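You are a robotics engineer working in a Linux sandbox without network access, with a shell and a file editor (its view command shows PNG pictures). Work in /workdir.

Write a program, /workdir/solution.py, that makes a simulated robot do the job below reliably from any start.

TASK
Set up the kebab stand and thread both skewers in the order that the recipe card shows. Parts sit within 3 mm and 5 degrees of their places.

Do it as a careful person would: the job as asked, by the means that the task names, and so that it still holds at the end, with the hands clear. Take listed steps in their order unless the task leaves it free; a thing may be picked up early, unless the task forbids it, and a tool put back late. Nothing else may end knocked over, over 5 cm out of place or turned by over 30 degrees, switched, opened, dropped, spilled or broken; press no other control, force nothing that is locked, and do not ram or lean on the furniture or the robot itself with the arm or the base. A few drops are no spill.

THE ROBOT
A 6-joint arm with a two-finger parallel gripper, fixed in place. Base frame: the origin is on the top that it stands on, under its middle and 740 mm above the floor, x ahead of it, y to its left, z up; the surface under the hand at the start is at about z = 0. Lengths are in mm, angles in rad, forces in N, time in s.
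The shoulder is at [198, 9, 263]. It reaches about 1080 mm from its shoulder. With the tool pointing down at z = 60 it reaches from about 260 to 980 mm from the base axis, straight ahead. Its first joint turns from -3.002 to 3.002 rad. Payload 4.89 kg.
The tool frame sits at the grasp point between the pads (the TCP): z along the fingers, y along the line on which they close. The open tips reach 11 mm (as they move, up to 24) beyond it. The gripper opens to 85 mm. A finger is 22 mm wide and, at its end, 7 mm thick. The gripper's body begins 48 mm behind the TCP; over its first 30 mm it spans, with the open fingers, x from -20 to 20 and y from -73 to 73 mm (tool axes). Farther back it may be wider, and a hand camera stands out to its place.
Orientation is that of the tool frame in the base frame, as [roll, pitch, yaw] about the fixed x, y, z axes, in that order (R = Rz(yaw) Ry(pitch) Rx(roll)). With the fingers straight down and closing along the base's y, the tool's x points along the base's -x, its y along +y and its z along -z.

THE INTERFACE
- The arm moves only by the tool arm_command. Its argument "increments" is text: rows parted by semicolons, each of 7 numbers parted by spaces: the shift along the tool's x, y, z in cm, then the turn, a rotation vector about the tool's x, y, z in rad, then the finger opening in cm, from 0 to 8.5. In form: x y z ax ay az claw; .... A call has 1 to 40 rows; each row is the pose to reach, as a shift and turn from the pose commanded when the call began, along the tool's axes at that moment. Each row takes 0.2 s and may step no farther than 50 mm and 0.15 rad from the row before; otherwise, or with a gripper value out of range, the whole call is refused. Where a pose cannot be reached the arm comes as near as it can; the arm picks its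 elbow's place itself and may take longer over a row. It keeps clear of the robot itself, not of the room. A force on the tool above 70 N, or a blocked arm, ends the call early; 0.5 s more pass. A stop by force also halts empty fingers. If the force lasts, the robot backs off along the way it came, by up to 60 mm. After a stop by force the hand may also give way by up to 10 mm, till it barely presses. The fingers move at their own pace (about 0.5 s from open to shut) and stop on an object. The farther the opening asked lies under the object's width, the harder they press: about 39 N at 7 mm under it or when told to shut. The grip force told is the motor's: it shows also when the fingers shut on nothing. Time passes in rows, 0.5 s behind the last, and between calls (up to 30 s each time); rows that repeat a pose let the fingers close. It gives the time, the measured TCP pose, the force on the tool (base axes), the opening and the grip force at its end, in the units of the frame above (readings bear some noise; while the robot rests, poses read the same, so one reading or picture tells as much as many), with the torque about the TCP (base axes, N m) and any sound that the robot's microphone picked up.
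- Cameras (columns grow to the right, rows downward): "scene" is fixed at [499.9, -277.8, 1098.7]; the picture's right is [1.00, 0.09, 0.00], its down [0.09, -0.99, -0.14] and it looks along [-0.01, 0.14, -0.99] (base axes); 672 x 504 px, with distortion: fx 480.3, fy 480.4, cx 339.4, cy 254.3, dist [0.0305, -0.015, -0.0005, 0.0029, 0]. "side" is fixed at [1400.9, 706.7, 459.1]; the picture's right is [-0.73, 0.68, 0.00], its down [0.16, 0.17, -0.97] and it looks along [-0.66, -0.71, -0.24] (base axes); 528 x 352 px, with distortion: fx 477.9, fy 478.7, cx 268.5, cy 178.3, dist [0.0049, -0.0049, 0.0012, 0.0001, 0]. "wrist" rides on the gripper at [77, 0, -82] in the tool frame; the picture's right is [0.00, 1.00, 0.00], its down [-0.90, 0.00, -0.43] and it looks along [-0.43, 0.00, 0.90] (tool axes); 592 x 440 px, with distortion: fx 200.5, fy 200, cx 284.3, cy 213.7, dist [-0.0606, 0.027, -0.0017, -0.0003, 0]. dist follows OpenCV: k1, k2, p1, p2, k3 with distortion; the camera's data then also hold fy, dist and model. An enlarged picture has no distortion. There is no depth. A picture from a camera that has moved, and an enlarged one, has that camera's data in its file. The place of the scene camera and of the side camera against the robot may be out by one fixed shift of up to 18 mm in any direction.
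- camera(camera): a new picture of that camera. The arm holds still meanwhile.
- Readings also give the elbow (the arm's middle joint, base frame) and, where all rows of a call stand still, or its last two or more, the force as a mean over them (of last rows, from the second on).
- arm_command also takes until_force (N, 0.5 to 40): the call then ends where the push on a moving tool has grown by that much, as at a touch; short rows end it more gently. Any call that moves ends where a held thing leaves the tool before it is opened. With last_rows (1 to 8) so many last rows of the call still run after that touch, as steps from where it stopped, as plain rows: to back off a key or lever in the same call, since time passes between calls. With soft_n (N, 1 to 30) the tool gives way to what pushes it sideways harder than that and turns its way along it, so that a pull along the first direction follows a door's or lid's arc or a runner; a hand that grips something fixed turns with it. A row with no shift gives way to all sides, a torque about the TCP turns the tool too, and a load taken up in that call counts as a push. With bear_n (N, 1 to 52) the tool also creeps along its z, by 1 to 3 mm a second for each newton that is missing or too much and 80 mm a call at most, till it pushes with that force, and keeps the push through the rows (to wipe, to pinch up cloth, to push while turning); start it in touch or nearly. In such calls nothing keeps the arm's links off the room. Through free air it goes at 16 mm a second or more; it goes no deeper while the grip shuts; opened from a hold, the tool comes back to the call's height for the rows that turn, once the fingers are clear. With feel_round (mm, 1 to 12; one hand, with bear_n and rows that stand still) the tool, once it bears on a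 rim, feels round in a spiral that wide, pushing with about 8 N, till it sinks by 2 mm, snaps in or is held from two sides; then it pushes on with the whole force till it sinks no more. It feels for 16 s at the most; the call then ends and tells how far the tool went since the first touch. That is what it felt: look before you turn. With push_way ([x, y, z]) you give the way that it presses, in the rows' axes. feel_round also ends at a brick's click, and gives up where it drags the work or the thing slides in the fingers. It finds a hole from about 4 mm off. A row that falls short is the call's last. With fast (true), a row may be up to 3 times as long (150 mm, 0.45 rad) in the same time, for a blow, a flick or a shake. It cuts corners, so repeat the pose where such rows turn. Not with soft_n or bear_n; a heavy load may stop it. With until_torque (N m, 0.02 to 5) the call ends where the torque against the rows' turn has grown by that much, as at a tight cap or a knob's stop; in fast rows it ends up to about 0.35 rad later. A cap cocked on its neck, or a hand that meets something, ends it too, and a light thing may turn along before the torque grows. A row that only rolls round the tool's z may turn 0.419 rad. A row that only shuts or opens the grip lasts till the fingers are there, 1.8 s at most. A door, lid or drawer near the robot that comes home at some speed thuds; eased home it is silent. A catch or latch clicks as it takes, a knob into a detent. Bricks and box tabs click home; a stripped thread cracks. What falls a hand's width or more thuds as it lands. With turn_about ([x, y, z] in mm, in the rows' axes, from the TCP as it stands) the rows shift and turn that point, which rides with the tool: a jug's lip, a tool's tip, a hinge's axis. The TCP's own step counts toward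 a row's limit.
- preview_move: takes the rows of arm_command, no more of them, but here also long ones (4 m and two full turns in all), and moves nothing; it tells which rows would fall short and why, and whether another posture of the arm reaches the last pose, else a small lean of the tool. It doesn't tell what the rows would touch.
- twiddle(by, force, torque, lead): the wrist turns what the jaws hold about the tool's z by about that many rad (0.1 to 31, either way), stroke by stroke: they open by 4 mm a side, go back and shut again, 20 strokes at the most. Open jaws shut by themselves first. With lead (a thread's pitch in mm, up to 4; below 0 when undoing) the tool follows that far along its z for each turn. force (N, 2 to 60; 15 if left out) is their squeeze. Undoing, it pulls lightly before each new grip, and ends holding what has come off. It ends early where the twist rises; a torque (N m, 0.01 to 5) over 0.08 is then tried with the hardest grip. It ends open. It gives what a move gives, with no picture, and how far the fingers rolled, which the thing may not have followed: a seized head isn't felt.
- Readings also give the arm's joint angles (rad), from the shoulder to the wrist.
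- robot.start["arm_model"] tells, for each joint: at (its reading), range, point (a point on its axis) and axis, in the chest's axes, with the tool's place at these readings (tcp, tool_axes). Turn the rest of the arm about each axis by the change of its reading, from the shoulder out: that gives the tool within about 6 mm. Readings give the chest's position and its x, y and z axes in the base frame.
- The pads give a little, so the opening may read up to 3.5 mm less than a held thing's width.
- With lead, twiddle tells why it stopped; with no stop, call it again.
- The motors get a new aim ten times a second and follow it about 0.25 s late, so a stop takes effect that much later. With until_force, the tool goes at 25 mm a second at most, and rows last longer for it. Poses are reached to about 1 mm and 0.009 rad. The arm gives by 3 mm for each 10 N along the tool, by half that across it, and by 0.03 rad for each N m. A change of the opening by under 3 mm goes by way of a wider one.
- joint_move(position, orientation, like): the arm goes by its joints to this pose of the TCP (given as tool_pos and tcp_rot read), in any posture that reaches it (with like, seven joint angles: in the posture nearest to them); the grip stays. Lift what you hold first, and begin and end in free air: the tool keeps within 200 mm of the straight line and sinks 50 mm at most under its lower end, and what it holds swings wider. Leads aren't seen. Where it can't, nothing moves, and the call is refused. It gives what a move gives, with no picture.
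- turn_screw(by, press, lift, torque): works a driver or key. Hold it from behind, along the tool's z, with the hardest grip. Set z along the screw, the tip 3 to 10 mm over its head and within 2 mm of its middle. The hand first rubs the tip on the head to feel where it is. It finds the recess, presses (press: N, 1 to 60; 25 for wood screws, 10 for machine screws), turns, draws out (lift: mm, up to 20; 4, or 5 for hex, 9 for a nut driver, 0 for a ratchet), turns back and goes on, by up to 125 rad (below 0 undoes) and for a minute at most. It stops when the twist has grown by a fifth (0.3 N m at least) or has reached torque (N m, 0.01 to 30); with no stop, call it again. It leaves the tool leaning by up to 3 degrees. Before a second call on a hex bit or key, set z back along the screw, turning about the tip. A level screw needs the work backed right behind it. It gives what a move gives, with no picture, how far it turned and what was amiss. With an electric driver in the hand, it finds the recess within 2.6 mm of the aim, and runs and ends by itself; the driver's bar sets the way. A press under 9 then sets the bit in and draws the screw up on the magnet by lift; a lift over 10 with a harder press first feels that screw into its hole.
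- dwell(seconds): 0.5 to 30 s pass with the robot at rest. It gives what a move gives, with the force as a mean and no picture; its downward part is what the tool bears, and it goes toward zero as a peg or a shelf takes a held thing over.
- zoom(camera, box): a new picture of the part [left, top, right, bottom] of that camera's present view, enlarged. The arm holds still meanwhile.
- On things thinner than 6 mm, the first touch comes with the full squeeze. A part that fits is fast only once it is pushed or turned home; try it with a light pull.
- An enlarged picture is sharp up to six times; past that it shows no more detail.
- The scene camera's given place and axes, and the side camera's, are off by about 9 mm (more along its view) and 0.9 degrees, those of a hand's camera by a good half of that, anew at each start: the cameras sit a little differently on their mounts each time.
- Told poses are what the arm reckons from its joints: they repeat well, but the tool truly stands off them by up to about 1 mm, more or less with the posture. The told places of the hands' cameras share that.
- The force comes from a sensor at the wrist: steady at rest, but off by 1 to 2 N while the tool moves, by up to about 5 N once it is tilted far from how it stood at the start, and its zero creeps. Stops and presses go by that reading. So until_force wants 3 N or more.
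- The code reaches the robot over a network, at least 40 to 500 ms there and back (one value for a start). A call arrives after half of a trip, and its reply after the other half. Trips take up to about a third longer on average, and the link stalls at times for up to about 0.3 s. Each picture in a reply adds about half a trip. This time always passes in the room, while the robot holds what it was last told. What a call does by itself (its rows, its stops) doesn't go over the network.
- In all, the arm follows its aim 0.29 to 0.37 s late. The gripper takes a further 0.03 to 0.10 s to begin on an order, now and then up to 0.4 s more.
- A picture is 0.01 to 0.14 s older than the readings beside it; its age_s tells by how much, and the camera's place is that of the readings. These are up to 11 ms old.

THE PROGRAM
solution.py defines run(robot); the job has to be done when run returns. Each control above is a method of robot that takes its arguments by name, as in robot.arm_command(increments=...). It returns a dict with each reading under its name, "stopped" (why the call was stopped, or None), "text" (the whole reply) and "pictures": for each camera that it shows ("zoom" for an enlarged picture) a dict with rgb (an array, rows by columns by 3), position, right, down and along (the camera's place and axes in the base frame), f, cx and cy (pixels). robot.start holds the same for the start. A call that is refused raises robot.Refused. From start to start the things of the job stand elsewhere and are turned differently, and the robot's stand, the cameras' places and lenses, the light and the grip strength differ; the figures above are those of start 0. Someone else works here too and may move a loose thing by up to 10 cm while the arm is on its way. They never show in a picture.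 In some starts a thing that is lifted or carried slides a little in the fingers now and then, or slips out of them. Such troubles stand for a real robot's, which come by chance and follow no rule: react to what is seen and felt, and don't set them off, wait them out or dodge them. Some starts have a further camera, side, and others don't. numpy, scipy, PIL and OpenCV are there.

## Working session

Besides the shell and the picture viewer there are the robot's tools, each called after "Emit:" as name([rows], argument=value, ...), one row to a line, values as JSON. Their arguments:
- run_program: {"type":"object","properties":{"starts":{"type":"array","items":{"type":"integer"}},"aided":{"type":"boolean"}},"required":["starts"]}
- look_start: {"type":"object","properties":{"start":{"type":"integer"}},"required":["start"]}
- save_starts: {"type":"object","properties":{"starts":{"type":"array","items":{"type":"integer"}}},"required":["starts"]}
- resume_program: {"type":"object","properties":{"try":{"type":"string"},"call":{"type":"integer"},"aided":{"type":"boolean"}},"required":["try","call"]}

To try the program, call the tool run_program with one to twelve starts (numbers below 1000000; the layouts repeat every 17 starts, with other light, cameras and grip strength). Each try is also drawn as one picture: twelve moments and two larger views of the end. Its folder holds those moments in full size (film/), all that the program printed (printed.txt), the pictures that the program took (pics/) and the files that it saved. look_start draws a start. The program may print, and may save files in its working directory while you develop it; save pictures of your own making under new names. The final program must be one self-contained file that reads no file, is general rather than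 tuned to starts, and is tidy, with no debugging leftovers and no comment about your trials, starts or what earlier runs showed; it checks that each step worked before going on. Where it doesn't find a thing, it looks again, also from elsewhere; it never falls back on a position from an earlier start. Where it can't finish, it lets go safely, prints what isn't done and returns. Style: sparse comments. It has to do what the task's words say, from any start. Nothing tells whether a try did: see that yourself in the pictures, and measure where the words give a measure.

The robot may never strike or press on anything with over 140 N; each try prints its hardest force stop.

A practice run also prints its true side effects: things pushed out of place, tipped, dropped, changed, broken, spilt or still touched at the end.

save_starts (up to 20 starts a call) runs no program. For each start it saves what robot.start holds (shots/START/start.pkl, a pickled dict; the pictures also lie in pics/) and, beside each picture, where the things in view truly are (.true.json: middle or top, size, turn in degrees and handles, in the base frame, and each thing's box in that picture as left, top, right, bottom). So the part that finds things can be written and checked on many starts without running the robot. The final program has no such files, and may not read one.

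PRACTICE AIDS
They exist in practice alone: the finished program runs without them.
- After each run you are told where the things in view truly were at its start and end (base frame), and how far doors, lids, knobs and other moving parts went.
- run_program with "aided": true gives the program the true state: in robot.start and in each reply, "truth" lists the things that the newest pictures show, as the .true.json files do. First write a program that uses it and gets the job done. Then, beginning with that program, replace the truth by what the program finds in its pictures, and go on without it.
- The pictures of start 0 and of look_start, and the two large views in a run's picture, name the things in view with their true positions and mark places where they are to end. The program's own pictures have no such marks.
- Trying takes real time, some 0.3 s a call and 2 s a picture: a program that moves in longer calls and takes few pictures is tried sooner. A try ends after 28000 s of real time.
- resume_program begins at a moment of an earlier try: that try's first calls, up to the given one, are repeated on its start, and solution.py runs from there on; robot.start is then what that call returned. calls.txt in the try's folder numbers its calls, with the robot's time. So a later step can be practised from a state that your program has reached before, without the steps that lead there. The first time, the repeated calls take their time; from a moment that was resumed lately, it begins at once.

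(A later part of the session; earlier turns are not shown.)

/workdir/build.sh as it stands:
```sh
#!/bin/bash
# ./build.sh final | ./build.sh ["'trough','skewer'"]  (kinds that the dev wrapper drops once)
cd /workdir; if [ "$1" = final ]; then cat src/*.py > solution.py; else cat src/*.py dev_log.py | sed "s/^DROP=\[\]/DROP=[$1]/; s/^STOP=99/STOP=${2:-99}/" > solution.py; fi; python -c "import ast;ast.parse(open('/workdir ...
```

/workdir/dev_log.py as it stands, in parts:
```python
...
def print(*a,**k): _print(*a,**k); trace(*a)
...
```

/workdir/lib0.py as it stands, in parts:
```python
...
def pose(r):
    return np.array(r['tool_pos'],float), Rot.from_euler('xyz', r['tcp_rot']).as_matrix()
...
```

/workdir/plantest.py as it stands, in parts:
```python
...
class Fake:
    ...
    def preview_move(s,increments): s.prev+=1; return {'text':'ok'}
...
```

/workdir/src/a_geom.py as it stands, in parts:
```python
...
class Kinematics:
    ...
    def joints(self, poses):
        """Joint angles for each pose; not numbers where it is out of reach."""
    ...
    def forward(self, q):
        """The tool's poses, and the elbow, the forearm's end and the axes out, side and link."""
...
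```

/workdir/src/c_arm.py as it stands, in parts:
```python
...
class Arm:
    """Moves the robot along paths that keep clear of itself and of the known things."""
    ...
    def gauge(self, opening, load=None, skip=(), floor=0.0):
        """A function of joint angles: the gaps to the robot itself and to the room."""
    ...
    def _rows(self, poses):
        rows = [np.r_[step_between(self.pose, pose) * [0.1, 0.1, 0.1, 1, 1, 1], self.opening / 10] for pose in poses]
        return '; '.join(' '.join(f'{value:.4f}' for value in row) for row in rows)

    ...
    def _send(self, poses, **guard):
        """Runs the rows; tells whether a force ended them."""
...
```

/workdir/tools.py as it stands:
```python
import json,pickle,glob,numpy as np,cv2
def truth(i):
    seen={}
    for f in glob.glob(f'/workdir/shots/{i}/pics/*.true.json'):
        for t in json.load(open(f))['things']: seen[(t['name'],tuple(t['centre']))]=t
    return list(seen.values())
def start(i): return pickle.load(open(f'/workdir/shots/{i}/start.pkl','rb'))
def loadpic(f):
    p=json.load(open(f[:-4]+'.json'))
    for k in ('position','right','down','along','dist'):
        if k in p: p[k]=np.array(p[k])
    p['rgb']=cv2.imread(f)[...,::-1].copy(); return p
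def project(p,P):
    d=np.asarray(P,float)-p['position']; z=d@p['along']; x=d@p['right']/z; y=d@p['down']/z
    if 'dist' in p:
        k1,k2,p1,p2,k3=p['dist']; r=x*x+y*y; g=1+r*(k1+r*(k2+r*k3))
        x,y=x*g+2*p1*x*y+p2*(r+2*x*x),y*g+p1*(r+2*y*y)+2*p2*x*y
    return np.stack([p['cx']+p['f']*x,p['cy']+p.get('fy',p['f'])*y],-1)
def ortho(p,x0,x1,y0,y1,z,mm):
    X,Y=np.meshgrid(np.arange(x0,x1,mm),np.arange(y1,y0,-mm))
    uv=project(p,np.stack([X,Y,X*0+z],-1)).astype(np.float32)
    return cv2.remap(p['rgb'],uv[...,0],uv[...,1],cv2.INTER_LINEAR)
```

Emit:
run_program(starts=[64,65,66,68])

```text
start 64: the program ran to its end; ended at 586 s after 259 calls; force stops 0; side effects: none; picture: runs/033_start64/film.png
truly, at the start (base frame, mm): iron kebab stand middle [477.0, -128.0, 18.0], turned -113.0 degrees; drip trough middle [297.0, -280.0, 9.0], turned -83.0 degrees; steel skewer middle [169.0, -147.0, 77.0], turned -155.0 degrees; baby potato middle [731.0, -307.0, 24.0], turned 120.0 degrees; shallot chunk middle [897.0, -308.0, 12.0], turned 38.0 degrees; zucchini round middle [445.0, -375.0, 10.0], turned -137.0 degrees; cherry tomato middle [544.0, -386.0, 14.0], turned -24.0 degrees; steel skewer middle [202.0, -220.0, 77.0], turned -155.0 degrees; baby potato middle [399.0, -281.0, 14.0], turned -97.0 degrees; shallot chunk middle [552.0, -328.0, 12.0], turned -170.0 degrees; zucchini round middle [629.0, -241.0, 20.0], turned 62.0 degrees; cherry tomato middle [730.0, -36.0, 14.0], turned -58.0 degrees; skewer holder middle [186.0, -184.0, 13.0], turned -155.0 degrees; kebab recipe card middle [499.0, -573.0, 133.0], turned 179.0 degrees
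truly, at the end (base frame, mm): iron kebab stand middle [477.0, -128.0, 18.0], turned -113.0 degrees; drip trough middle [477.0, -128.0, 21.0], turned -113.0 degrees; steel skewer middle [457.0, -174.0, 87.0], turned 42.0 degrees; baby potato middle [497.0, -81.0, 53.0], turned 102.0 degrees; shallot chunk middle [497.0, -82.0, 79.0], turned -174.0 degrees; zucchini round middle [457.0, -174.0, 101.0], turned -120.0 degrees; cherry tomato middle [457.0, -174.0, 125.0], turned -25.0 degrees; steel skewer middle [496.0, -81.0, 87.0], turned 42.0 degrees; baby potato middle [457.0, -175.0, 53.0], turned -80.0 degrees; shallot chunk middle [457.0, -175.0, 79.0], turned 172.0 degrees; zucchini round middle [496.0, -81.0, 101.0], turned 70.0 degrees; cherry tomato middle [496.0, -82.0, 125.0], turned -97.0 degrees; white prep board middle [711.0, -301.0, 5.0], turned -177.0 degrees; skewer holder middle [186.0, -184.0, 13.0], turned -155.0 degrees
skewer: it did not come up with the fingers
potato: it is not between the fingers
potato: it is not where it was

start 65: the program ran to its end; ended at 613 s after 295 calls; force stops 0; side effects: none; picture: runs/033_start65/film.png
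truly, at the start (base frame, mm): iron kebab stand middle [453.0, -279.0, 18.0], turned 175.0 degrees; drip trough middle [277.0, -267.0, 9.0], turned -101.0 degrees; steel skewer middle [141.0, -359.0, 77.0], turned -156.0 degrees; baby potato middle [759.0, -526.0, 14.0], turned -147.0 degrees; shallot chunk middle [677.0, -330.0, 22.0], turned 63.0 degrees; zucchini round middle [591.0, -397.0, 10.0], turned 69.0 degrees; cherry tomato middle [473.0, -137.0, 14.0], turned 162.0 degrees; steel skewer middle [173.0, -432.0, 77.0], turned -156.0 degrees; baby potato middle [372.0, -399.0, 14.0], turned 31.0 degrees; shallot chunk middle [726.0, -107.0, 12.0], turned 143.0 degrees; zucchini round middle [475.0, -421.0, 10.0], turned -22.0 degrees; cherry tomato middle [826.0, -341.0, 14.0], turned -100.0 degrees; skewer holder middle [157.0, -395.0, 13.0], turned -156.0 degrees; kebab recipe card middle [488.0, -569.0, 133.0], turned 178.0 degrees
truly, at the end (base frame, mm): iron kebab stand middle [453.0, -279.0, 18.0], turned 175.0 degrees; drip trough middle [453.0, -279.0, 21.0], turned -5.0 degrees; steel skewer middle [403.0, -274.0, 87.0], turned 0.0 degrees; baby potato middle [404.0, -275.0, 53.0], turned 144.0 degrees; shallot chunk middle [503.0, -283.0, 79.0], turned 48.0 degrees; zucchini round middle [403.0, -274.0, 101.0], turned 41.0 degrees; cherry tomato middle [503.0, -283.0, 125.0], turned 133.0 degrees; steel skewer middle [503.0, -284.0, 87.0], turned -112.0 degrees; baby potato middle [503.0, -283.0, 53.0], turned 31.0 degrees; shallot chunk middle [404.0, -275.0, 79.0], turned 98.0 degrees; zucchini round middle [503.0, -284.0, 101.0], turned -6.0 degrees; cherry tomato middle [403.0, -274.0, 125.0], turned -93.0 degrees; kebab recipe card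 middle [488.0, -569.0, 133.0], turned 178.0 degrees; skewer holder middle [157.0, -395.0, 13.0], turned -156.0 degrees; white prep board middle [720.0, -290.0, 5.0], turned -180.0 degrees
skewer: it slipped from the fingers

start 66: the program ran to its end; ended at 408 s after 227 calls; force stops 0; side effects: none; picture: runs/033_start66/film.png
truly, at the start (base frame, mm): iron kebab stand middle [288.0, 510.0, 18.0], turned -90.0 degrees; drip trough middle [362.0, 72.0, 9.0], turned 171.0 degrees; steel skewer middle [120.0, 205.0, 77.0], turned -99.0 degrees; baby potato middle [106.0, 428.0, 14.0], turned 175.0 degrees; shallot chunk middle [91.0, 818.0, 12.0], turned -48.0 degrees; zucchini round middle [379.0, 666.0, 20.0], turned 83.0 degrees; cherry tomato middle [291.0, 844.0, 14.0], turned -11.0 degrees; steel skewer middle [199.0, 193.0, 77.0], turned -99.0 degrees; baby potato middle [217.0, 830.0, 14.0], turned 18.0 degrees; shallot chunk middle [131.0, 584.0, 12.0], turned -32.0 degrees; zucchini round middle [382.0, 579.0, 10.0], turned -124.0 degrees; cherry tomato middle [400.0, 430.0, 14.0], turned -24.0 degrees
truly, at the end (base frame, mm): iron kebab stand middle [288.0, 510.0, 18.0], turned -90.0 degrees; drip trough middle [289.0, 510.0, 21.0], turned -90.0 degrees; steel skewer middle [288.0, 560.0, 87.0], turned -30.0 degrees; baby potato middle [289.0, 459.0, 53.0], turned 138.0 degrees; shallot chunk middle [288.0, 559.0, 79.0], turned -69.0 degrees; zucchini round middle [288.0, 560.0, 101.0], turned 96.0 degrees; cherry tomato middle [288.0, 560.0, 125.0], turned -24.0 degrees; steel skewer middle [289.0, 460.0, 87.0], turned 0.0 degrees; baby potato middle [287.0, 560.0, 53.0], turned -1.0 degrees; shallot chunk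 middle [289.0, 459.0, 79.0], turned -51.0 degrees; zucchini round middle [288.0, 460.0, 101.0], turned -125.0 degrees; cherry tomato middle [289.0, 460.0, 125.0], turned -12.0 degrees; white prep board middle [290.0, 720.0, 5.0], turned -90.0 degrees; kebab recipe card middle [555.0, 522.0, 133.0], turned -89.0 degrees

start 68: the program ran to its end; ended at 476 s after 246 calls; force stops 0; side effects: none; picture: runs/033_start68/film.png
truly, at the start (base frame, mm): iron kebab stand middle [378.0, -369.0, 18.0], turned -180.0 degrees; drip trough middle [419.0, -119.0, 9.0], turned 148.0 degrees; steel skewer middle [211.0, -201.0, 77.0], turned 162.0 degrees; baby potato middle [491.0, -268.0, 14.0], turned -2.0 degrees; shallot chunk middle [829.0, -252.0, 12.0], turned 125.0 degrees; zucchini round middle [772.0, -512.0, 10.0], turned 134.0 degrees; cherry tomato middle [549.0, -146.0, 14.0], turned -85.0 degrees; steel skewer middle [186.0, -277.0, 77.0], turned 162.0 degrees; baby potato middle [713.0, -134.0, 17.0], turned -60.0 degrees; shallot chunk middle [573.0, -32.0, 12.0], turned -95.0 degrees; zucchini round middle [556.0, -292.0, 10.0], turned 19.0 degrees; cherry tomato middle [831.0, -178.0, 14.0], turned -179.0 degrees; white prep board middle [670.0, -290.0, 5.0], turned 180.0 degrees; kebab recipe card middle [500.0, -552.0, 133.0], turned -179.0 degrees; skewer holder middle [199.0, -239.0, 13.0], turned 162.0 degrees
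truly, at the end (base frame, mm): iron kebab stand middle [338.0, -318.0, 18.0], turned 177.0 degrees; drip trough middle [338.0, -317.0, 21.0], turned 178.0 degrees; steel skewer middle [287.0, -316.0, 87.0], turned -146.0 degrees; baby potato middle [387.0, -321.0, 53.0], turned -6.0 degrees; shallot chunk middle [287.0, -317.0, 79.0], turned 89.0 degrees; zucchini round middle [288.0, -316.0, 101.0], turned 51.0 degrees; cherry tomato middle [388.0, -321.0, 125.0], turned -117.0 degrees; steel skewer middle [387.0, -321.0, 87.0], turned -172.0 degrees; baby potato middle [288.0, -316.0, 53.0], turned -145.0 degrees; shallot chunk middle [387.0, -320.0, 79.0], turned -133.0 degrees; zucchini round middle [388.0, -321.0, 101.0], turned -2.0 degrees; cherry tomato middle [288.0, -316.0, 125.0], turned 107.0 degrees; skewer holder middle [198.0, -239.0, 13.0], turned 162.0 degrees; kebab recipe card middle [500.0, -552.0, 133.0], turned -179.0 degrees
```

View /workdir/runs/033_start65/film.png

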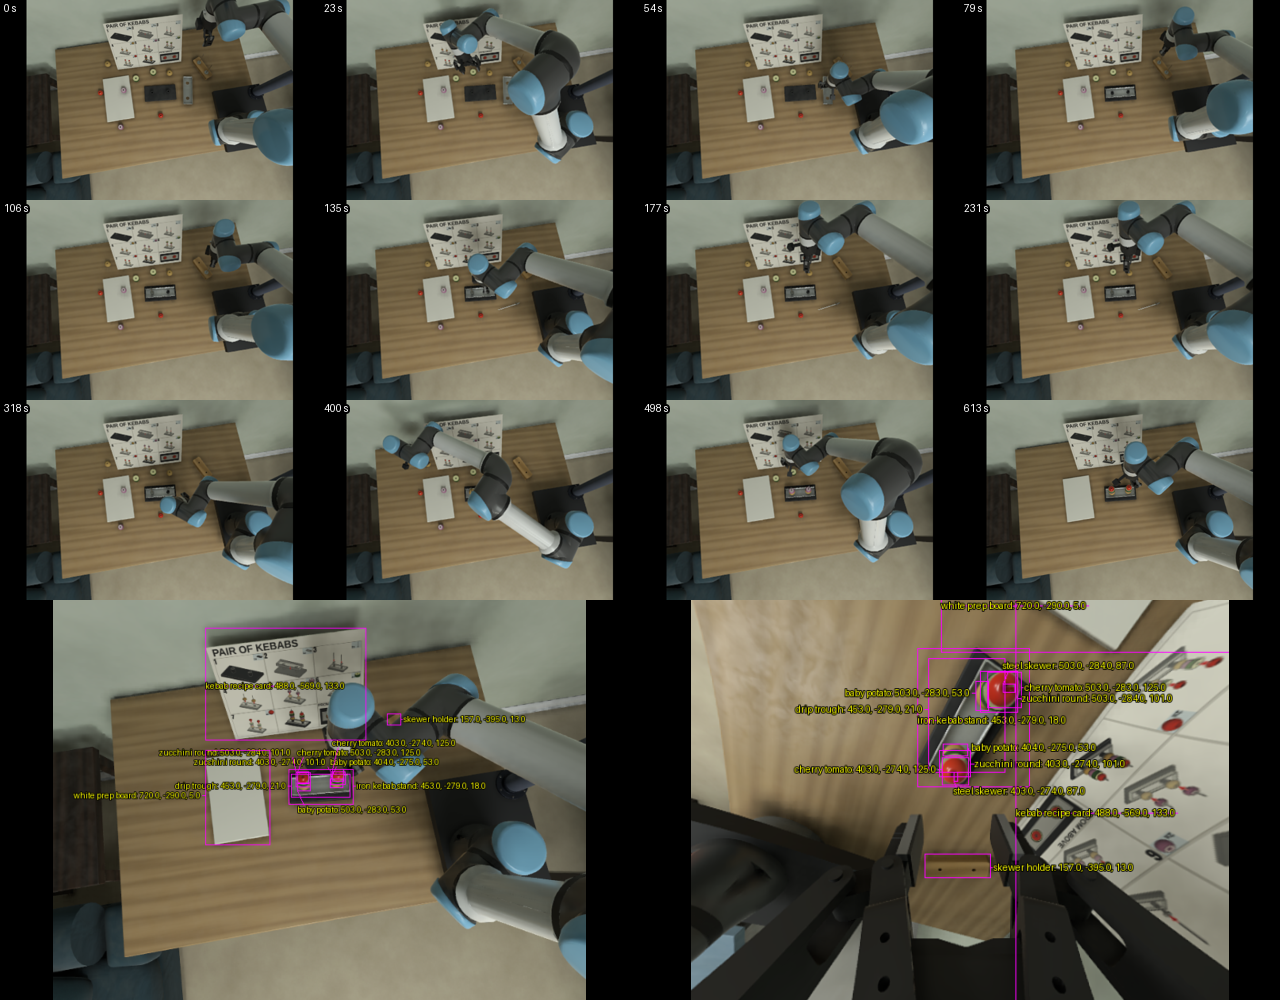

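```bash
cd /workdir; cp solution.py old/solution_final_033.py; cat plantest2.py; cat tmp/t36.py; cat devlib.py; python - <<'E'
from tools import start
import numpy as np
m=start(10)['arm_model']; print(np.round(m['range'],2).tolist()); print(start(10)['tool_pos'],start(10)['joint angles'])
E
```

```text
# offline: whole job through the planner on true layouts
from vdev import *
from tools import start
from devlib import layout
import sys
def sim(i,noise=0):
    rob=Stub(); rob.start=start(i); job=Job(rob); arm=job.arm; rng=np.random.default_rng(i)
    arm.things+=layout(g,i); t0=time.time(); out=[]
    def jump(p):
        path=arm.route(p,1500); arm.pose=p; arm.q=arm.kin.joints(p)[0]; return len(path)
    arm.pose=shift(z=100)@arm.pose; arm.q=arm.kin.joints(arm.pose)[0]
    for seat in seats(FOODS):
        try:
            st,t=min([(choose_grip(arm,t,job.goal(seat),seat.rise),t) for t in job.eyes.loose(seat.kind)],key=lambda a:a[0].cost)
            if st.pose is None: raise NoWay('no room')
            arm.width=arm.opening=st.opening; n=jump(shift(z=HOVER)@st.pose); q1=arm.q[0]
            arm.load,arm.hold=t,np.linalg.inv(st.pose)@t.pose; arm.width=WIDTH[t.kind]
            if t.kind in FOODS: arm.hold=shift(*rng.normal(size=3)*[1,0,1.5])@arm.hold@turn(*rng.normal(size=3)*.03)
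            en=stance(arm,t.kind,job.goal(seat),arm.hold,seat.rise)
            if en.pose is None: raise NoWay('no room to set')
            m=jump(shift(z=seat.rise)@en.pose)
            out.append('%s c%.0f t%.0f%s%s'%(t.kind[:2],st.cost,180-lean(st.pose)/DEG,'' if max(n,m)<=4 else ' rrt',' FAR' if q1<MAST_SWING else ''))
        except Trouble as x: out.append('%s **%s**'%(seat.kind[:2],x))
        arm.load=None; t.seat=seat.pose; t.pose=job.eyes.stand.pose@seat.pose
    print(i,'|'.join(out),'%.0fs'%(time.time()-t0),flush=True)
if __name__=='__main__':
    for i in [int(a) for a in sys.argv[1:]] or range(17): sim(i)
import sys; sys.path.insert(0,'/workdir')
from vdev import *
from tools import start
from devlib import layout
rob=Stub(); rob.start=start(10); job=Job(rob); arm=job.arm; arm.things+=layout(g,10)
print([(t.kind,t.place.round(),round(np.degrees(np.arctan2(t.pose[1,0],t.pose[0,0])))) for t in arm.things if t.kind not in FOODS])
for t in job.eyes.loose('skewer'):
    rows=[]
    for cost,hold in holds('skewer'):
        poses=np.array([t.pose@turn(z=s*DEG) for s in range(0,360,5)])@np.linalg.inv(hold)
        q=arm.kin.joints(np.array([shift(z=z)@poses for z in np.linspace(0,70,5)]))
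        own,room=[x.reshape(5,-1).min(0) for x in arm.gauge(19,skip=[t])(q)]
        for side,m in (('near',(q[:72,0]>-2.3)&(q[:72,0]<0)),('far',q[:72,0]<-2.3),('round',q[:72,0]>0)):
            v=np.where(m&(room>3),own,-100); k=v.argmax()
            if v[k]>0: rows.append((side,-v[k],'%s cost %.1f lean %.0f own %.0f room %.0f n %d q %s there %s'%(side,cost,180-lean(poses[k])/DEG,v[k],room[k],(v>0).sum(),q[k],[round(stance(arm,'skewer',job.goal(s),hold,s.rise).cost,1) for s in job.open[1:3]])))
    print(t.place)
    for side in ('near','far','round'):
        for r in sorted(r for r in rows if r[0]==side)[:4]: print('  ',r[2])
import numpy as np, glob
from tools import *
KIND={'iron kebab stand':'stand','drip trough':'trough','steel skewer':'skewer','baby potato':'potato','shallot chunk':'shallot','zucchini round':'zucchini','cherry tomato':'tomato','skewer holder':'holder','kebab recipe card':'card','white prep board':'board'}
def load(*mods):
    g={}
    for f in sorted(glob.glob('/workdir/src/*.py')):
        if f.split('/')[-1][0] in mods: exec(compile(open(f).read(),f,'exec'),g)
    return g
def true_pose(g,t):
    k=KIND[t['name']]; c=np.array(t['centre'],float); shift,turn=g['shift'],g['turn']; yaw=np.radians(t['yaw'])
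    if k in('stand','trough'): return k,shift(c[0],c[1],t['foot_top_z'][0])@turn(z=yaw)
    if k=='holder': return k,shift(c[0],c[1],0)@turn(z=yaw+np.pi/2)
    if k=='board': return k,shift(c[0],c[1],0)@turn(z=yaw+(np.pi/2 if t['size'][0]<t['size'][1] else 0))
    if k=='card': return k,shift(c[0],c[1],0)@turn(z=yaw)@shift(0,-96.5,0)
    if k=='skewer': return k,shift(c[0],c[1],c[2]-50.5)
    return k,shift(*c)
def layout(g,i):
    out=[]
    for j in range(i%17,200,17):
        for t in truth(j):
            k,P=true_pose(g,t)
            if not any(o.kind==k and np.linalg.norm(o.place-P[:3,3])<8 for o in out): 
                out.append(g['Thing'](k,P)); out[-1].tilt=t['tilt']
    if not any(o.kind=='holder' for o in out):
        a,b=[o.place for o in out if o.kind=='skewer']; d=b-a
        out.append(g['Thing']('holder',g['shift'](*((a+b)/2)[:2],0)@g['turn'](z=np.arctan2(d[1],d[0]))))
    if i%17==10:
        out.append(g['Thing']('card',g['shift'](-102,-566,0)@g['turn'](z=np.radians(135.8)))); out.append(g['Thing']('board',g['shift'](255,-662,0)@g['turn'](z=np.radians(47))))
    return out
[[-2.97, 2.97], [-1.66, 1.95], [0.0, 0.0], [0.03, 2.86], [-1.15, 4.76], [-2.97, 2.97], [-3.05, 3.05]]
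[721.1, -106.2, 155.5] [-0.361, 0.578, 0.0, 1.593, 2.173, 1.571, -0.361]
```

```bash
cd /workdir; python tmp/t36.py; ls shots/10/pics; python - <<'E'
import cv2,numpy as np,glob
ims=[cv2.imread(f) for f in sorted(glob.glob('/workdir/shots/10/pics/*.png'))+sorted(glob.glob('/workdir/shots/27/pics/*side.png'))]
ims=[cv2.resize(i,(int(i.shape[1]*440/i.shape[0]),440)) for i in ims if i is not None]
cv2.imwrite('/workdir/tmp/a.png',np.hstack([ims[0],ims[-1]]))
E
```

```text
[('stand', array([ 147., -284.,    0.]), 140), ('trough', array([ -82., -353.,    0.]), 43), ('skewer', array([-164., -242.,   26.]), 0), ('skewer', array([-223., -296.,   26.]), 0), ('holder', array([-194., -269.,    0.]), -138), ('card', array([-102., -566.,    0.]), 136), ('board', array([ 255., -662.,    0.]), 47)]
[-164.  -242.    26.5]
   far cost 3.4 lean 36 own 3 room 14 n 2 q [-2.9   0.18  2.25  1.83  1.38 -2.87] there [np.float64(2.3), np.float64(2.8)]
[-223.  -296.    26.5]
   far cost 2.6 lean 24 own 13 room 41 n 6 q [-2.88  0.16  2.29  2.17  1.25 -2.31] there [np.float64(2.5), np.float64(3.1)]
   far cost 2.6 lean 24 own 8 room 37 n 3 q [-2.9   0.17  2.31  2.23  1.24 -2.25] there [np.float64(2.5), np.float64(3.1)]
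   far cost 1.8 lean 12 own 7 room 49 n 6 q [-2.74  0.17  2.28  2.27  1.46 -2.58] there [np.float64(2.8), np.float64(3.8)]
   far cost 0.8 lean 12 own 6 room 44 n 6 q [-2.74  0.2   2.29  2.31  1.46 -2.58] there [np.float64(2.8), np.float64(3.9)]
000_scene.json
000_scene.png
000_scene.true.json
000_side.json
000_side.png
000_side.true.json
000_wrist.json
000_wrist.png
000_wrist.true.json
```

View /workdir/tmp/a.png

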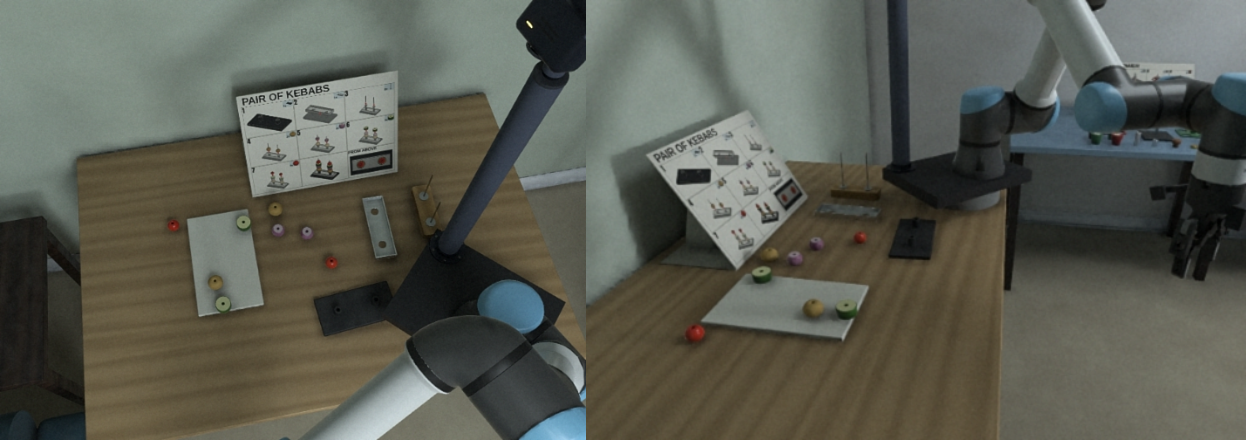

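```bash
cd /workdir; cat fitself.py | head -50; cat > tmp/probe10.py <<'E'

def run(robot):
    np.set_printoptions(precision=2,suppress=True,linewidth=200)
    arm=Arm(robot,[]); kin=arm.kin; kin.low[2]=0.05
    def rows(a,b,n): return kin.forward(np.linspace(a,b,n+1)[1:])[0]
    def prev(a,b,n):
        t=robot.preview_move(increments=arm._rows(rows(a,b,n)))['text']; return t[:230].replace('\n',' ')
    def go(b):
        a=arm.q.copy(); b=np.array(b,float); n=int(max(np.linalg.norm((b-a)*[600,1100,750,350,300,0])/30,np.abs(b-a).sum()/0.11))+1
        P=rows(a,b,n)
        for part in np.array_split(P,(n-1)//20+1): arm._send(part)
        print('go',b,'->',arm.q,arm.pose[:3,3])
    go([-0.36,-0.2,1.3,1.3,1.57,0]); go([-0.36,-0.25,0.5,1.2,1.57,0])
    for q1 in (-2.6,-2.75,-2.85,-2.93):
        go([q1,-0.25,0.5,1.2,1.57,0])
        for q2 in (0.0,0.08,0.14,0.2):
            for q4 in (1.2,):
                A=np.array([q1,q2,0.12,q4,1.57,0]); B=np.array([q1,q2,1.3,q4,1.57,0])
                P=np.vstack([rows(arm.q,A,6),rows(A,B,24)])
                own=arm.gauge(20)(kin.joints(P))[0]
                print(q1,q2,q4,'own',own.round().astype(int).tolist()); print('    ',robot.preview_move(increments=arm._rows(P))['text'][:260].replace('\n',' '))
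    robot.camera(camera='scene'); robot.camera(camera='side')
E
cat src/a_geom.py src/b_things.py src/c_arm.py tmp/probe10.py > solution.py
```

```text
import pickle,re,numpy as np,collections,glob
from kin import *
k=Kin()
f=glob.glob('runs/007_start1/**/prev.pkl',recursive=True)[0]
out=pickle.load(open(f,'rb'))
free=[];bnd=[]
why=collections.Counter()
for qs,t in out:
    m=re.search(r'\(row (\d+): ([^;]*);',t)
    if not m: free+=list(qs[6:]); continue
    n=int(m.group(1))-1; why[m.group(2)]+=1
    free+=list(qs[6:max(6,n-1)])
    if n>7 and 'meet' in m.group(2): bnd.append(qs[n])
print(why,len(free),len(bnd))
pickle.dump((np.array(free),np.array(bnd)),open('tmp/self.pkl','wb'))
def seg(a,b,n=12): return a+np.linspace(0,1,n)[:,None]*(b-a)
def feats(q):
    p,R,c=k.fk(q); et=c['et']; z=R[:,2]
    parts=dict(upper=seg(k.b+138*et,c['E']+138*et,30),elb=seg(c['E'],c['E']+150*et),fore=seg(c['E']+7*et,c['A']+7*et,30),w1=seg(c['A']+7*et,c['A']+150*et),w2=seg(c['W']-100*c['u'],c['W']+20*c['u']),w3=seg(c['W']-30*z,p-110*z),
      hand=seg(p-100*z,p+10*z),fing=np.array([p+R@[0,s*55,t] for s in(-1,1) for t in(-70,-40,-10)]),cam=(p+R@[80,0,-88])[None])
    body=dict(col=seg(np.array([60,0,100.]),k.b+30*UP),sh=seg(k.b,k.b+150*et),up=seg(k.b+138*et,c['E']+138*et,30),pole=seg(np.array([-100,-168,100.]),np.array([-100,-168,1100.]),60))
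    F={}
    for a,A in parts.items():
        for b,B in body.items(): F[a,b]=np.linalg.norm(A[:,None]-B[None],axis=2).min()
        F[a,'plate']=np.linalg.norm(np.maximum(np.abs(A-[6,-42,83])-[136,170,17],0),axis=1).min()
    return F
FF=[feats(q) for q in free]; FB=[feats(q) for q in bnd]
mins={key:min(f[key] for f in FF) for key in FF[0] if key not in [('fore','up'),('w1','up'),('w2','up')] and not(key[0] in('upper','elb') and key[1]!='pole')}
ex=collections.defaultdict(list)
for f in FB:
    key=min(mins,key=lambda x:f[x]-mins[x]); ex[key].append(round(f[key]-mins[key]))
for key in mins: print(key,round(mins[key]),len(ex[key]),sorted(ex[key])[-12:])
print('max elbow free',max(q[2] for q in free))
print('----')

for q,f in zip(bnd,FB):
    key=min(mins,key=lambda x:f[x]-mins[x])
    if f[key]-mins[key]>-1: print(q.round(2),key,round(f[key]),round(f[key]-mins[key]),k.fk(q)[2]['A'].round(), k.fk(q)[0].round())
```

Emit:
run_program(starts=[10], aided=true)

```text
start 10: the program ran to its end; ended at 36 s after 28 calls; force stops 0; side effects: none; picture: runs/034_start10/film.png
truly, at the start (base frame, mm): iron kebab stand middle [147.0, -284.0, 18.0], turned 140.0 degrees; drip trough middle [-82.0, -353.0, 9.0], turned 43.0 degrees; steel skewer middle [-164.0, -242.0, 77.0], turned 133.0 degrees; baby potato middle [34.0, -616.0, 14.0], turned 125.0 degrees; shallot chunk middle [82.0, -573.0, 12.0], turned -68.0 degrees; zucchini round middle [121.0, -660.0, 20.0], turned 70.0 degrees; cherry tomato middle [231.0, -818.0, 14.0], turned -101.0 degrees; steel skewer middle [-223.0, -296.0, 77.0], turned 133.0 degrees; baby potato middle [299.0, -619.0, 24.0], turned -32.0 degrees; shallot chunk middle [45.0, -504.0, 12.0], turned 92.0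 degrees; zucchini round middle [334.0, -566.0, 20.0], turned 51.0 degrees; cherry tomato middle [79.0, -403.0, 14.0], turned 52.0 degrees
truly, at the end (base frame, mm): iron kebab stand middle [147.0, -284.0, 18.0], turned 140.0 degrees; drip trough middle [-82.0, -353.0, 9.0], turned 43.0 degrees; steel skewer middle [-164.0, -242.0, 77.0], turned 133.0 degrees; baby potato middle [34.0, -616.0, 14.0], turned 125.0 degrees; shallot chunk middle [82.0, -573.0, 12.0], turned -68.0 degrees; zucchini round middle [121.0, -660.0, 20.0], turned 70.0 degrees; cherry tomato middle [231.0, -818.0, 14.0], turned -101.0 degrees; steel skewer middle [-223.0, -296.0, 77.0], turned 133.0 degrees; baby potato middle [299.0, -619.0, 24.0], turned -32.0 degrees; shallot chunk middle [45.0, -504.0, 12.0], turned 92.0 degrees; zucchini round middle [334.0, -566.0, 20.0], turned 51.0 degrees; cherry tomato middle [79.0, -403.0, 14.0], turned 52.0 degrees
54, -52, -49, -45, -39, -33, -25, -17]
     every row is in reach
-2.75 0.08 1.2 own [-41, -48, -52, -50, -45, -36, -36, -32, -30, -42, -52, -61, -68, -72, -73, -71, -65, -58, -54, -53, -51, -47, -43, -38, -33, -27, -20, -13, -5, 3]
     every row is in reach
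-2.75 0.14 1.2 own [-47, -57, -58, -51, -36, -28, -36, -43, -51, -57, -61, -63, -61, -57, -54, -55, -54, -52, -49, -46, -41, -36, -30, -23, -16, -10, -3, 3, 9, 9]
     every row is in reach
-2.75 0.2 1.2 own [-52, -63, -58, -41, -33, -49, -53, -55, -55, -55, -55, -55, -55, -53, -51, -48, -44, -40, -34, -29, -24, -18, -12, -6, 0, 7, 9, 9, 9, 9]
     every row is in reach
go [-2.85 -0.25  0.5   1.2   1.57  0.  ] -> [-2.85 -0.25  0.5   1.2   1.56 -0.  ] [-137.7 -199.7  994.9]
-2.85 0.0 1.2 own [-100, -47, -46, -44, -41, -37, -46, -52, -54, -53, -48, -40, -54, -66, -77, -85, -90, -91, -88, -81, -71, -59, -48, -38, -29, -25, -20, -14, -7, 0]
     every row is in reach
-2.85 0.08 1.2 own [-54, -60, -60, -55, -47, -35, -33, -27, -38, -49, -58, -66, -71, -73, -72, -68, -61, -52, -41, -33, -31, -28, -24, -19, -14, -9, -2, 4, 11, 17]
     every row is in reach
-2.85 0.14 1.2 own [-60, -67, -64, -51, -33, -30, -40, -49, -56, -60, -62, -62, -59, -53, -45, -36, -33, -31, -28, -25, -20, -15, -10, -5, 1, 6, 12, 18, 24, 25]
     every row is in reach
-2.85 0.2 1.2 own [-65, -71, -61, -38, -37, -50, -54, -56, -55, -52, -46, -39, -33, -32, -29, -26, -23, -19, -15, -11, -6, -1, 1, 1, 1, 1, 1, 1, 1, 1]
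     every row is in reach
go [-2.93 -0.25  0.5   1.2   1.57  0.  ] -> [-2.96 -0.26  0.51  1.2   1.54 -0.02] [-153.4 -182.9  995.1]
-2.93 0.0 1.2 own [-100, -100, -100, -100, -100, -100, -100, -100, -100, -100, -100, -100, -100, -100, -100, -100, -100, -100, -100, -100, -100, -100, -100, -100, -100, -100, -100, -100, -100, -100]
     every row is in reach
-2.93 0.08 1.2 own [-100, -100, -100, -100, -100, -100, -100, -100, -100, -100, -100, -100, -100, -100, -100, -100, -100, -100, -100, -100, -100, -100, -100, -100, -100, -100, -100, -100, -100, -100]
     every row is in reach
-2.93 0.14 1.2 own [-100, -100, -100, -100, -100, -100, -100, -100, -100, -100, -100, -100, -100, -100, -100, -100, -100, -100, -100, -100, -100, -100, -100, -100, -100, -100, -100, -100, -100, -100]
     every row is in reach
-2.93 0.2 1.2 own [-100, -100, -100, -100, -100, -100, -100, -100, -100, -100, -100, -100, -100, -100, -100, -100, -100, -100, -100, -100, -100, -100, -100, -100, -100, -100, -100, -100, -100, -100]
     every row is in reach
```

```bash
cd /workdir; grep -v "own" runs/034_start10/printed.txt | cut -c1-200; ls runs/034_start10/pics runs/034_start10/film; cat tools.py | head -40
```

```text
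go [-0.36 -0.2   1.3   1.3   1.57  0.  ] -> [-0.36 -0.2   1.31  1.31  1.57 -0.  ] [491.6 -19.4 639.9]
go [-0.36 -0.25  0.5   1.2   1.57  0.  ] -> [-0.35 -0.25  0.5   1.2   1.58  0.01] [337.7  39.1 995.6]
go [-2.6  -0.25  0.5   1.2   1.57  0.  ] -> [-2.62 -0.25  0.49  1.18  1.54 -0.01] [ -82.6 -242.4  994.7]
     would fall short: row 17, 18, 19, 20, 21, 22, 23, 24, 25, 26, 27, 28, 29, 30 (row 17: the arm would meet the robot's body; short by 19.0 mm and 0.035 rad; another posture of the arm reaches the l
     would fall short: row 13, 14, 15, 16, 17, 18, 19, 20, 21, 22, 23, 24, 25, 26, 27, 28, 29, 30 (row 13: the arm would meet the robot's body; short by 16.0 mm and 0.035 rad; no clear posture reaches
     would fall short: row 10, 11, 12, 13, 14, 15, 16, 17, 18, 19, 20, 21, 22, 23, 24, 25, 26, 27, 28, 29, 30 (row 10: the arm would meet the robot's body; short by 22.0 mm and 0.052 rad; no clear pos
     would fall short: row 6, 7, 8, 9, 10, 11, 12, 13, 14, 15, 16, 17, 18, 19, 20, 21, 22, 23, 24, 25, 26, 27, 28, 29, 30 (row 6: the arm would meet the robot's body; short by 5.0 mm and 0.0 rad; no c
go [-2.75 -0.25  0.5   1.2   1.57  0.  ] -> [-2.72 -0.24  0.49  1.2   1.6   0.01] [-116.7 -218.3  996.6]
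     every row is in reach
     every row is in reach
     every row is in reach
     every row is in reach
go [-2.85 -0.25  0.5   1.2   1.57  0.  ] -> [-2.85 -0.25  0.5   1.2   1.56 -0.  ] [-137.7 -199.7  994.9]
     every row is in reach
     every row is in reach
     every row is in reach
     every row is in reach
go [-2.93 -0.25  0.5   1.2   1.57  0.  ] -> [-2.96 -0.26  0.51  1.2   1.54 -0.02] [-153.4 -182.9  995.1]
     every row is in reach
     every row is in reach
     every row is in reach
     every row is in reach
runs/034_start10/film:
00_0s.png
01_8s.png
02_8s.png
03_14s.png
04_22s.png
05_22s.png
06_27s.png
07_27s.png
08_33s.png
09_36s.png
10_36s.png
11_36s.png

runs/034_start10/pics:
000_scene.json
000_scene.png
000_side.json
000_side.png
000_wrist.json
000_wrist.png
032_scene.json
032_scene.png
033_side.json
033_side.png
import json,pickle,glob,numpy as np,cv2
def truth(i):
    seen={}
    for f in glob.glob(f'/workdir/shots/{i}/pics/*.true.json'):
        for t in json.load(open(f))['things']: seen[(t['name'],tuple(t['centre']))]=t
    return list(seen.values())
def start(i): return pickle.load(open(f'/workdir/shots/{i}/start.pkl','rb'))
def loadpic(f):
    p=json.load(open(f[:-4]+'.json'))
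    for k in ('position','right','down','along','dist'):
        if k in p: p[k]=np.array(p[k])
    p['rgb']=cv2.imread(f)[...,::-1].copy(); return p
def project(p,P):
    d=np.asarray(P,float)-p['position']; z=d@p['along']; x=d@p['right']/z; y=d@p['down']/z
    if 'dist' in p:
        k1,k2,p1,p2,k3=p['dist']; r=x*x+y*y; g=1+r*(k1+r*(k2+r*k3))
        x,y=x*g+2*p1*x*y+p2*(r+2*x*x),y*g+p1*(r+2*y*y)+2*p2*x*y
    return np.stack([p['cx']+p['f']*x,p['cy']+p.get('fy',p['f'])*y],-1)
def ortho(p,x0,x1,y0,y1,z,mm):
    X,Y=np.meshgrid(np.arange(x0,x1,mm),np.arange(y1,y0,-mm))
    uv=project(p,np.stack([X,Y,X*0+z],-1)).astype(np.float32)
    return cv2.remap(p['rgb'],uv[...,0],uv[...,1],cv2.INTER_LINEAR)
```

View /workdir/runs/034_start10/film.png

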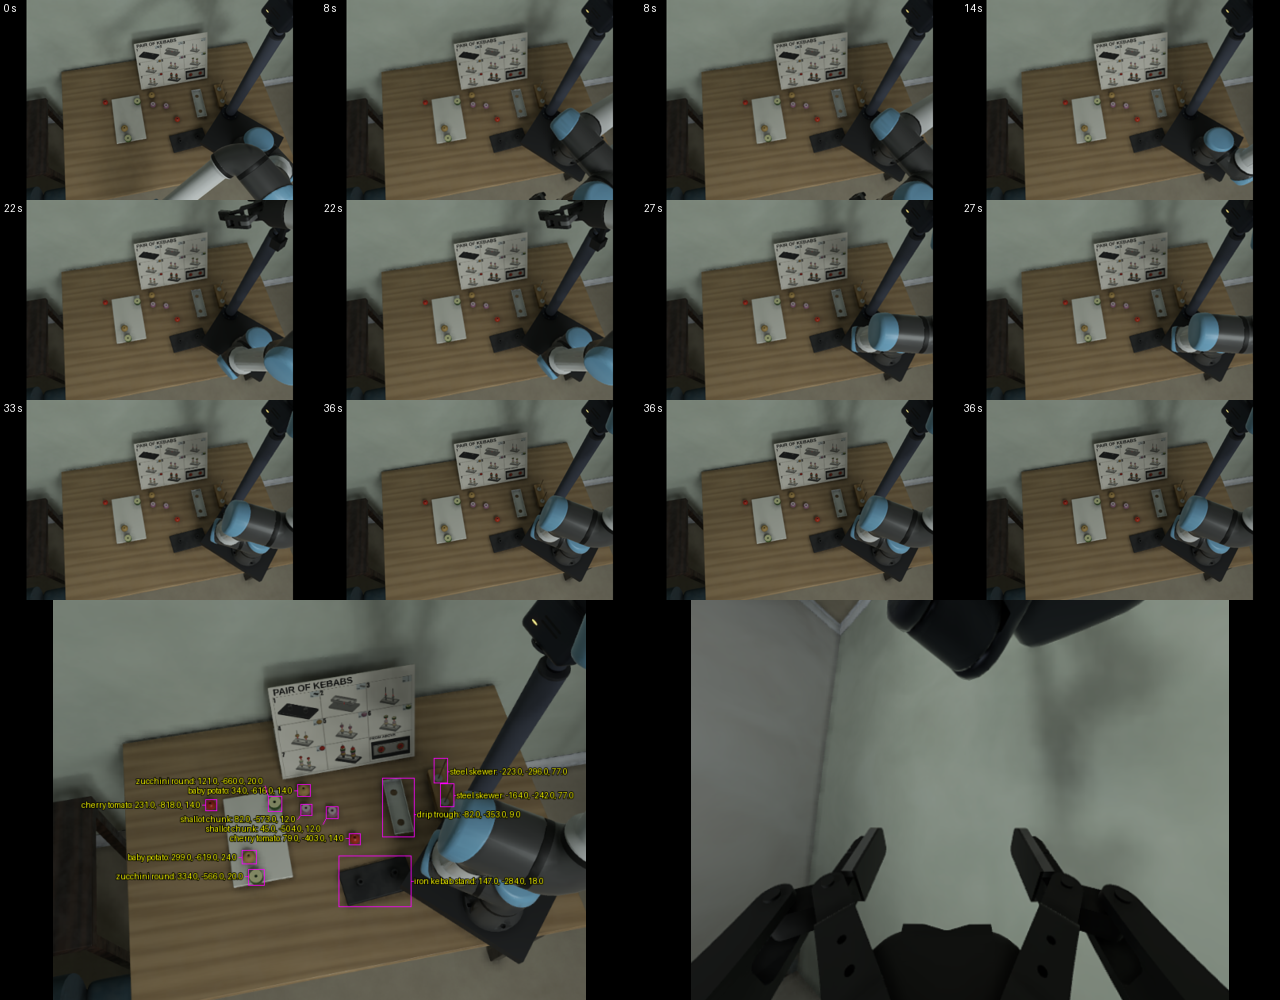

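```bash
cd /workdir; cat > tmp/probe10.py <<'E'

import pickle
def run(robot):
    np.set_printoptions(precision=2,suppress=True,linewidth=200)
    arm=Arm(robot,[]); kin=arm.kin; kin.low[2]=0.05; out=[]; rng=np.random.default_rng(1)
    print(robot.start['pictures']['scene']['position'])
    def rows(a,b,n): return kin.forward(np.linspace(a,b,n+1)[1:])[0]
    def prev(*qs,n=40):
        Q=np.vstack([np.linspace(a,b,n//(len(qs)-1)+1)[1:] for a,b in zip(qs,qs[1:])])
        try: t=robot.preview_move(increments=arm._rows(kin.forward(Q)[0]))['text']
        except robot.Refused as x: t='refused '+str(x)
        out.append((Q,t)); return t
    def go(b):
        a=arm.q.copy(); b=np.array(b,float); n=int(max(np.linalg.norm((b-a)*[600,1100,750,350,300,0])/30,np.abs(b-a).sum()/0.11))+1
        P=rows(a,b,n)
        for part in np.array_split(P,(n-1)//20+1): arm._send(part)
        print('go',b,'->',arm.q,arm.pose[:3,3])
    go([-0.36,-0.2,1.3,1.3,1.57,0]); go([-0.36,-0.25,0.5,2.6,1.57,0]); robot.camera(camera='wrist')
    def U(a,b): return rng.uniform(a,b)
    for q1 in (-1.6,-2.2,-2.85):
        go([q1,-0.25,0.45,1.9,1.57,0])
        for k in range(70):
            m=np.array([np.clip(q1+U(-.35,.35),-2.92,0),U(-.3,0.05),U(.3,.5),U(1.2,2.4),U(1.2,1.9),U(-.5,.5)])
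            b=np.array([np.clip(m[0]+U(-.3,.3),-2.92,0),m[1]+U(-.2,.3),U(.5,1.2),U(.2,2.8),U(.8,2.4),U(-1,1)])
            prev(arm.q,m,b)
    go([-2.85,0.08,0.25,1.7,1.57,0]); go([-2.85,0.08,1.3,2.0,1.57,0]); go([-2.85,0.08,2.0,2.1,1.4,-1.2]); robot.camera(camera='wrist'); robot.camera(camera='scene')
    go([-2.85,0.08,2.0,2.1,1.4,-2.4]); robot.camera(camera='wrist')
    for k in range(160):
        b=np.array([U(-2.93,-2.6),U(.05,.5),U(2.05,2.55),U(1.4,2.6),U(1.0,1.8),U(-3,-1)])
        prev(arm.q,b)
    pickle.dump(out,open('prev.pkl','wb'))
E
cat src/a_geom.py src/b_things.py src/c_arm.py tmp/probe10.py > solution.py
```

```text
(no output)
```

Emit:
run_program(starts=[10], aided=true)

```text
start 10: the program ran to its end; ended at 154 s after 387 calls; force stops 0; side effects: none; picture: runs/035_start10/film.png
truly, at the start (base frame, mm): iron kebab stand middle [147.0, -284.0, 18.0], turned 140.0 degrees; drip trough middle [-82.0, -353.0, 9.0], turned 43.0 degrees; steel skewer middle [-164.0, -242.0, 77.0], turned 133.0 degrees; baby potato middle [34.0, -616.0, 14.0], turned 125.0 degrees; shallot chunk middle [82.0, -573.0, 12.0], turned -68.0 degrees; zucchini round middle [121.0, -660.0, 20.0], turned 70.0 degrees; cherry tomato middle [231.0, -818.0, 14.0], turned -101.0 degrees; steel skewer middle [-223.0, -296.0, 77.0], turned 133.0 degrees; baby potato middle [299.0, -619.0, 24.0], turned -32.0 degrees; shallot chunk middle [45.0, -504.0, 12.0], turned 92.0 degrees; zucchini round middle [334.0, -566.0, 20.0], turned 51.0 degrees; cherry tomato middle [79.0, -403.0, 14.0], turned 52.0 degrees
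truly, at the end (base frame, mm): iron kebab stand middle [147.0, -284.0, 18.0], turned 140.0 degrees; drip trough middle [-82.0, -353.0, 9.0], turned 43.0 degrees; steel skewer middle [-164.0, -242.0, 77.0], turned 133.0 degrees; baby potato middle [34.0, -616.0, 14.0], turned 125.0 degrees; shallot chunk middle [82.0, -573.0, 12.0], turned -68.0 degrees; zucchini round middle [121.0, -660.0, 20.0], turned 70.0 degrees; cherry tomato middle [231.0, -818.0, 14.0], turned -101.0 degrees; steel skewer middle [-223.0, -296.0, 77.0], turned 133.0 degrees; baby potato middle [299.0, -619.0, 24.0], turned -32.0 degrees; shallot chunk middle [45.0, -504.0, 12.0], turned 92.0 degrees; zucchini round middle [334.0, -566.0, 20.0], turned 51.0 degrees; cherry tomato middle [79.0, -403.0, 14.0], turned 52.0 degrees; skewer holder middle [-194.0, -269.0, 13.0], turned 133.0 degrees; kebab recipe card middle [-181.0, -614.0, 133.0], turned 136.0 degrees
[ 607.9 -147.3 1481. ]
go [-0.36 -0.2   1.3   1.3   1.57  0.  ] -> [-0.36 -0.2   1.31  1.31  1.57 -0.  ] [491.6 -19.4 639.9]
go [-0.36 -0.25  0.5   2.6   1.57  0.  ] -> [-0.35 -0.26  0.54  2.58  1.58 -0.01] [ 215.4   84.1 1286.2]
go [-1.6  -0.25  0.45  1.9   1.57  0.  ] -> [-1.59 -0.25  0.46  1.92  1.57  0.01] [ 189.2 -204.6 1189.6]
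go [-2.2  -0.25  0.45  1.9   1.57  0.  ] -> [-2.18 -0.24  0.45  1.9   1.59 -0.01] [  50.5 -240.  1189.9]
go [-2.85 -0.25  0.45  1.9   1.57  0.  ] -> [-2.87 -0.25  0.44  1.89  1.56 -0.  ] [ -92.8 -185.9 1189.9]
go [-2.85  0.08  0.25  1.7   1.57  0.  ] -> [-2.85  0.08  0.24  1.7   1.57  0.  ] [-301.9 -249.1 1108.5]
go [-2.85  0.08  1.3   2.    1.57  0.  ] -> [-2.85  0.08  1.3   2.    1.57  0.  ] [-515.6 -312.7  623. ]
go [-2.85  0.08  2.    2.1   1.4  -1.2 ] -> [-2.85  0.08  2.    2.1   1.4  -1.2 ] [-349.4 -306.9  258.9]
go [-2.85  0.08  2.    2.1   1.4  -2.4 ] -> [-2.85  0.08  1.99  2.09  1.4  -2.4 ] [-350.  -306.6  259.5]
```

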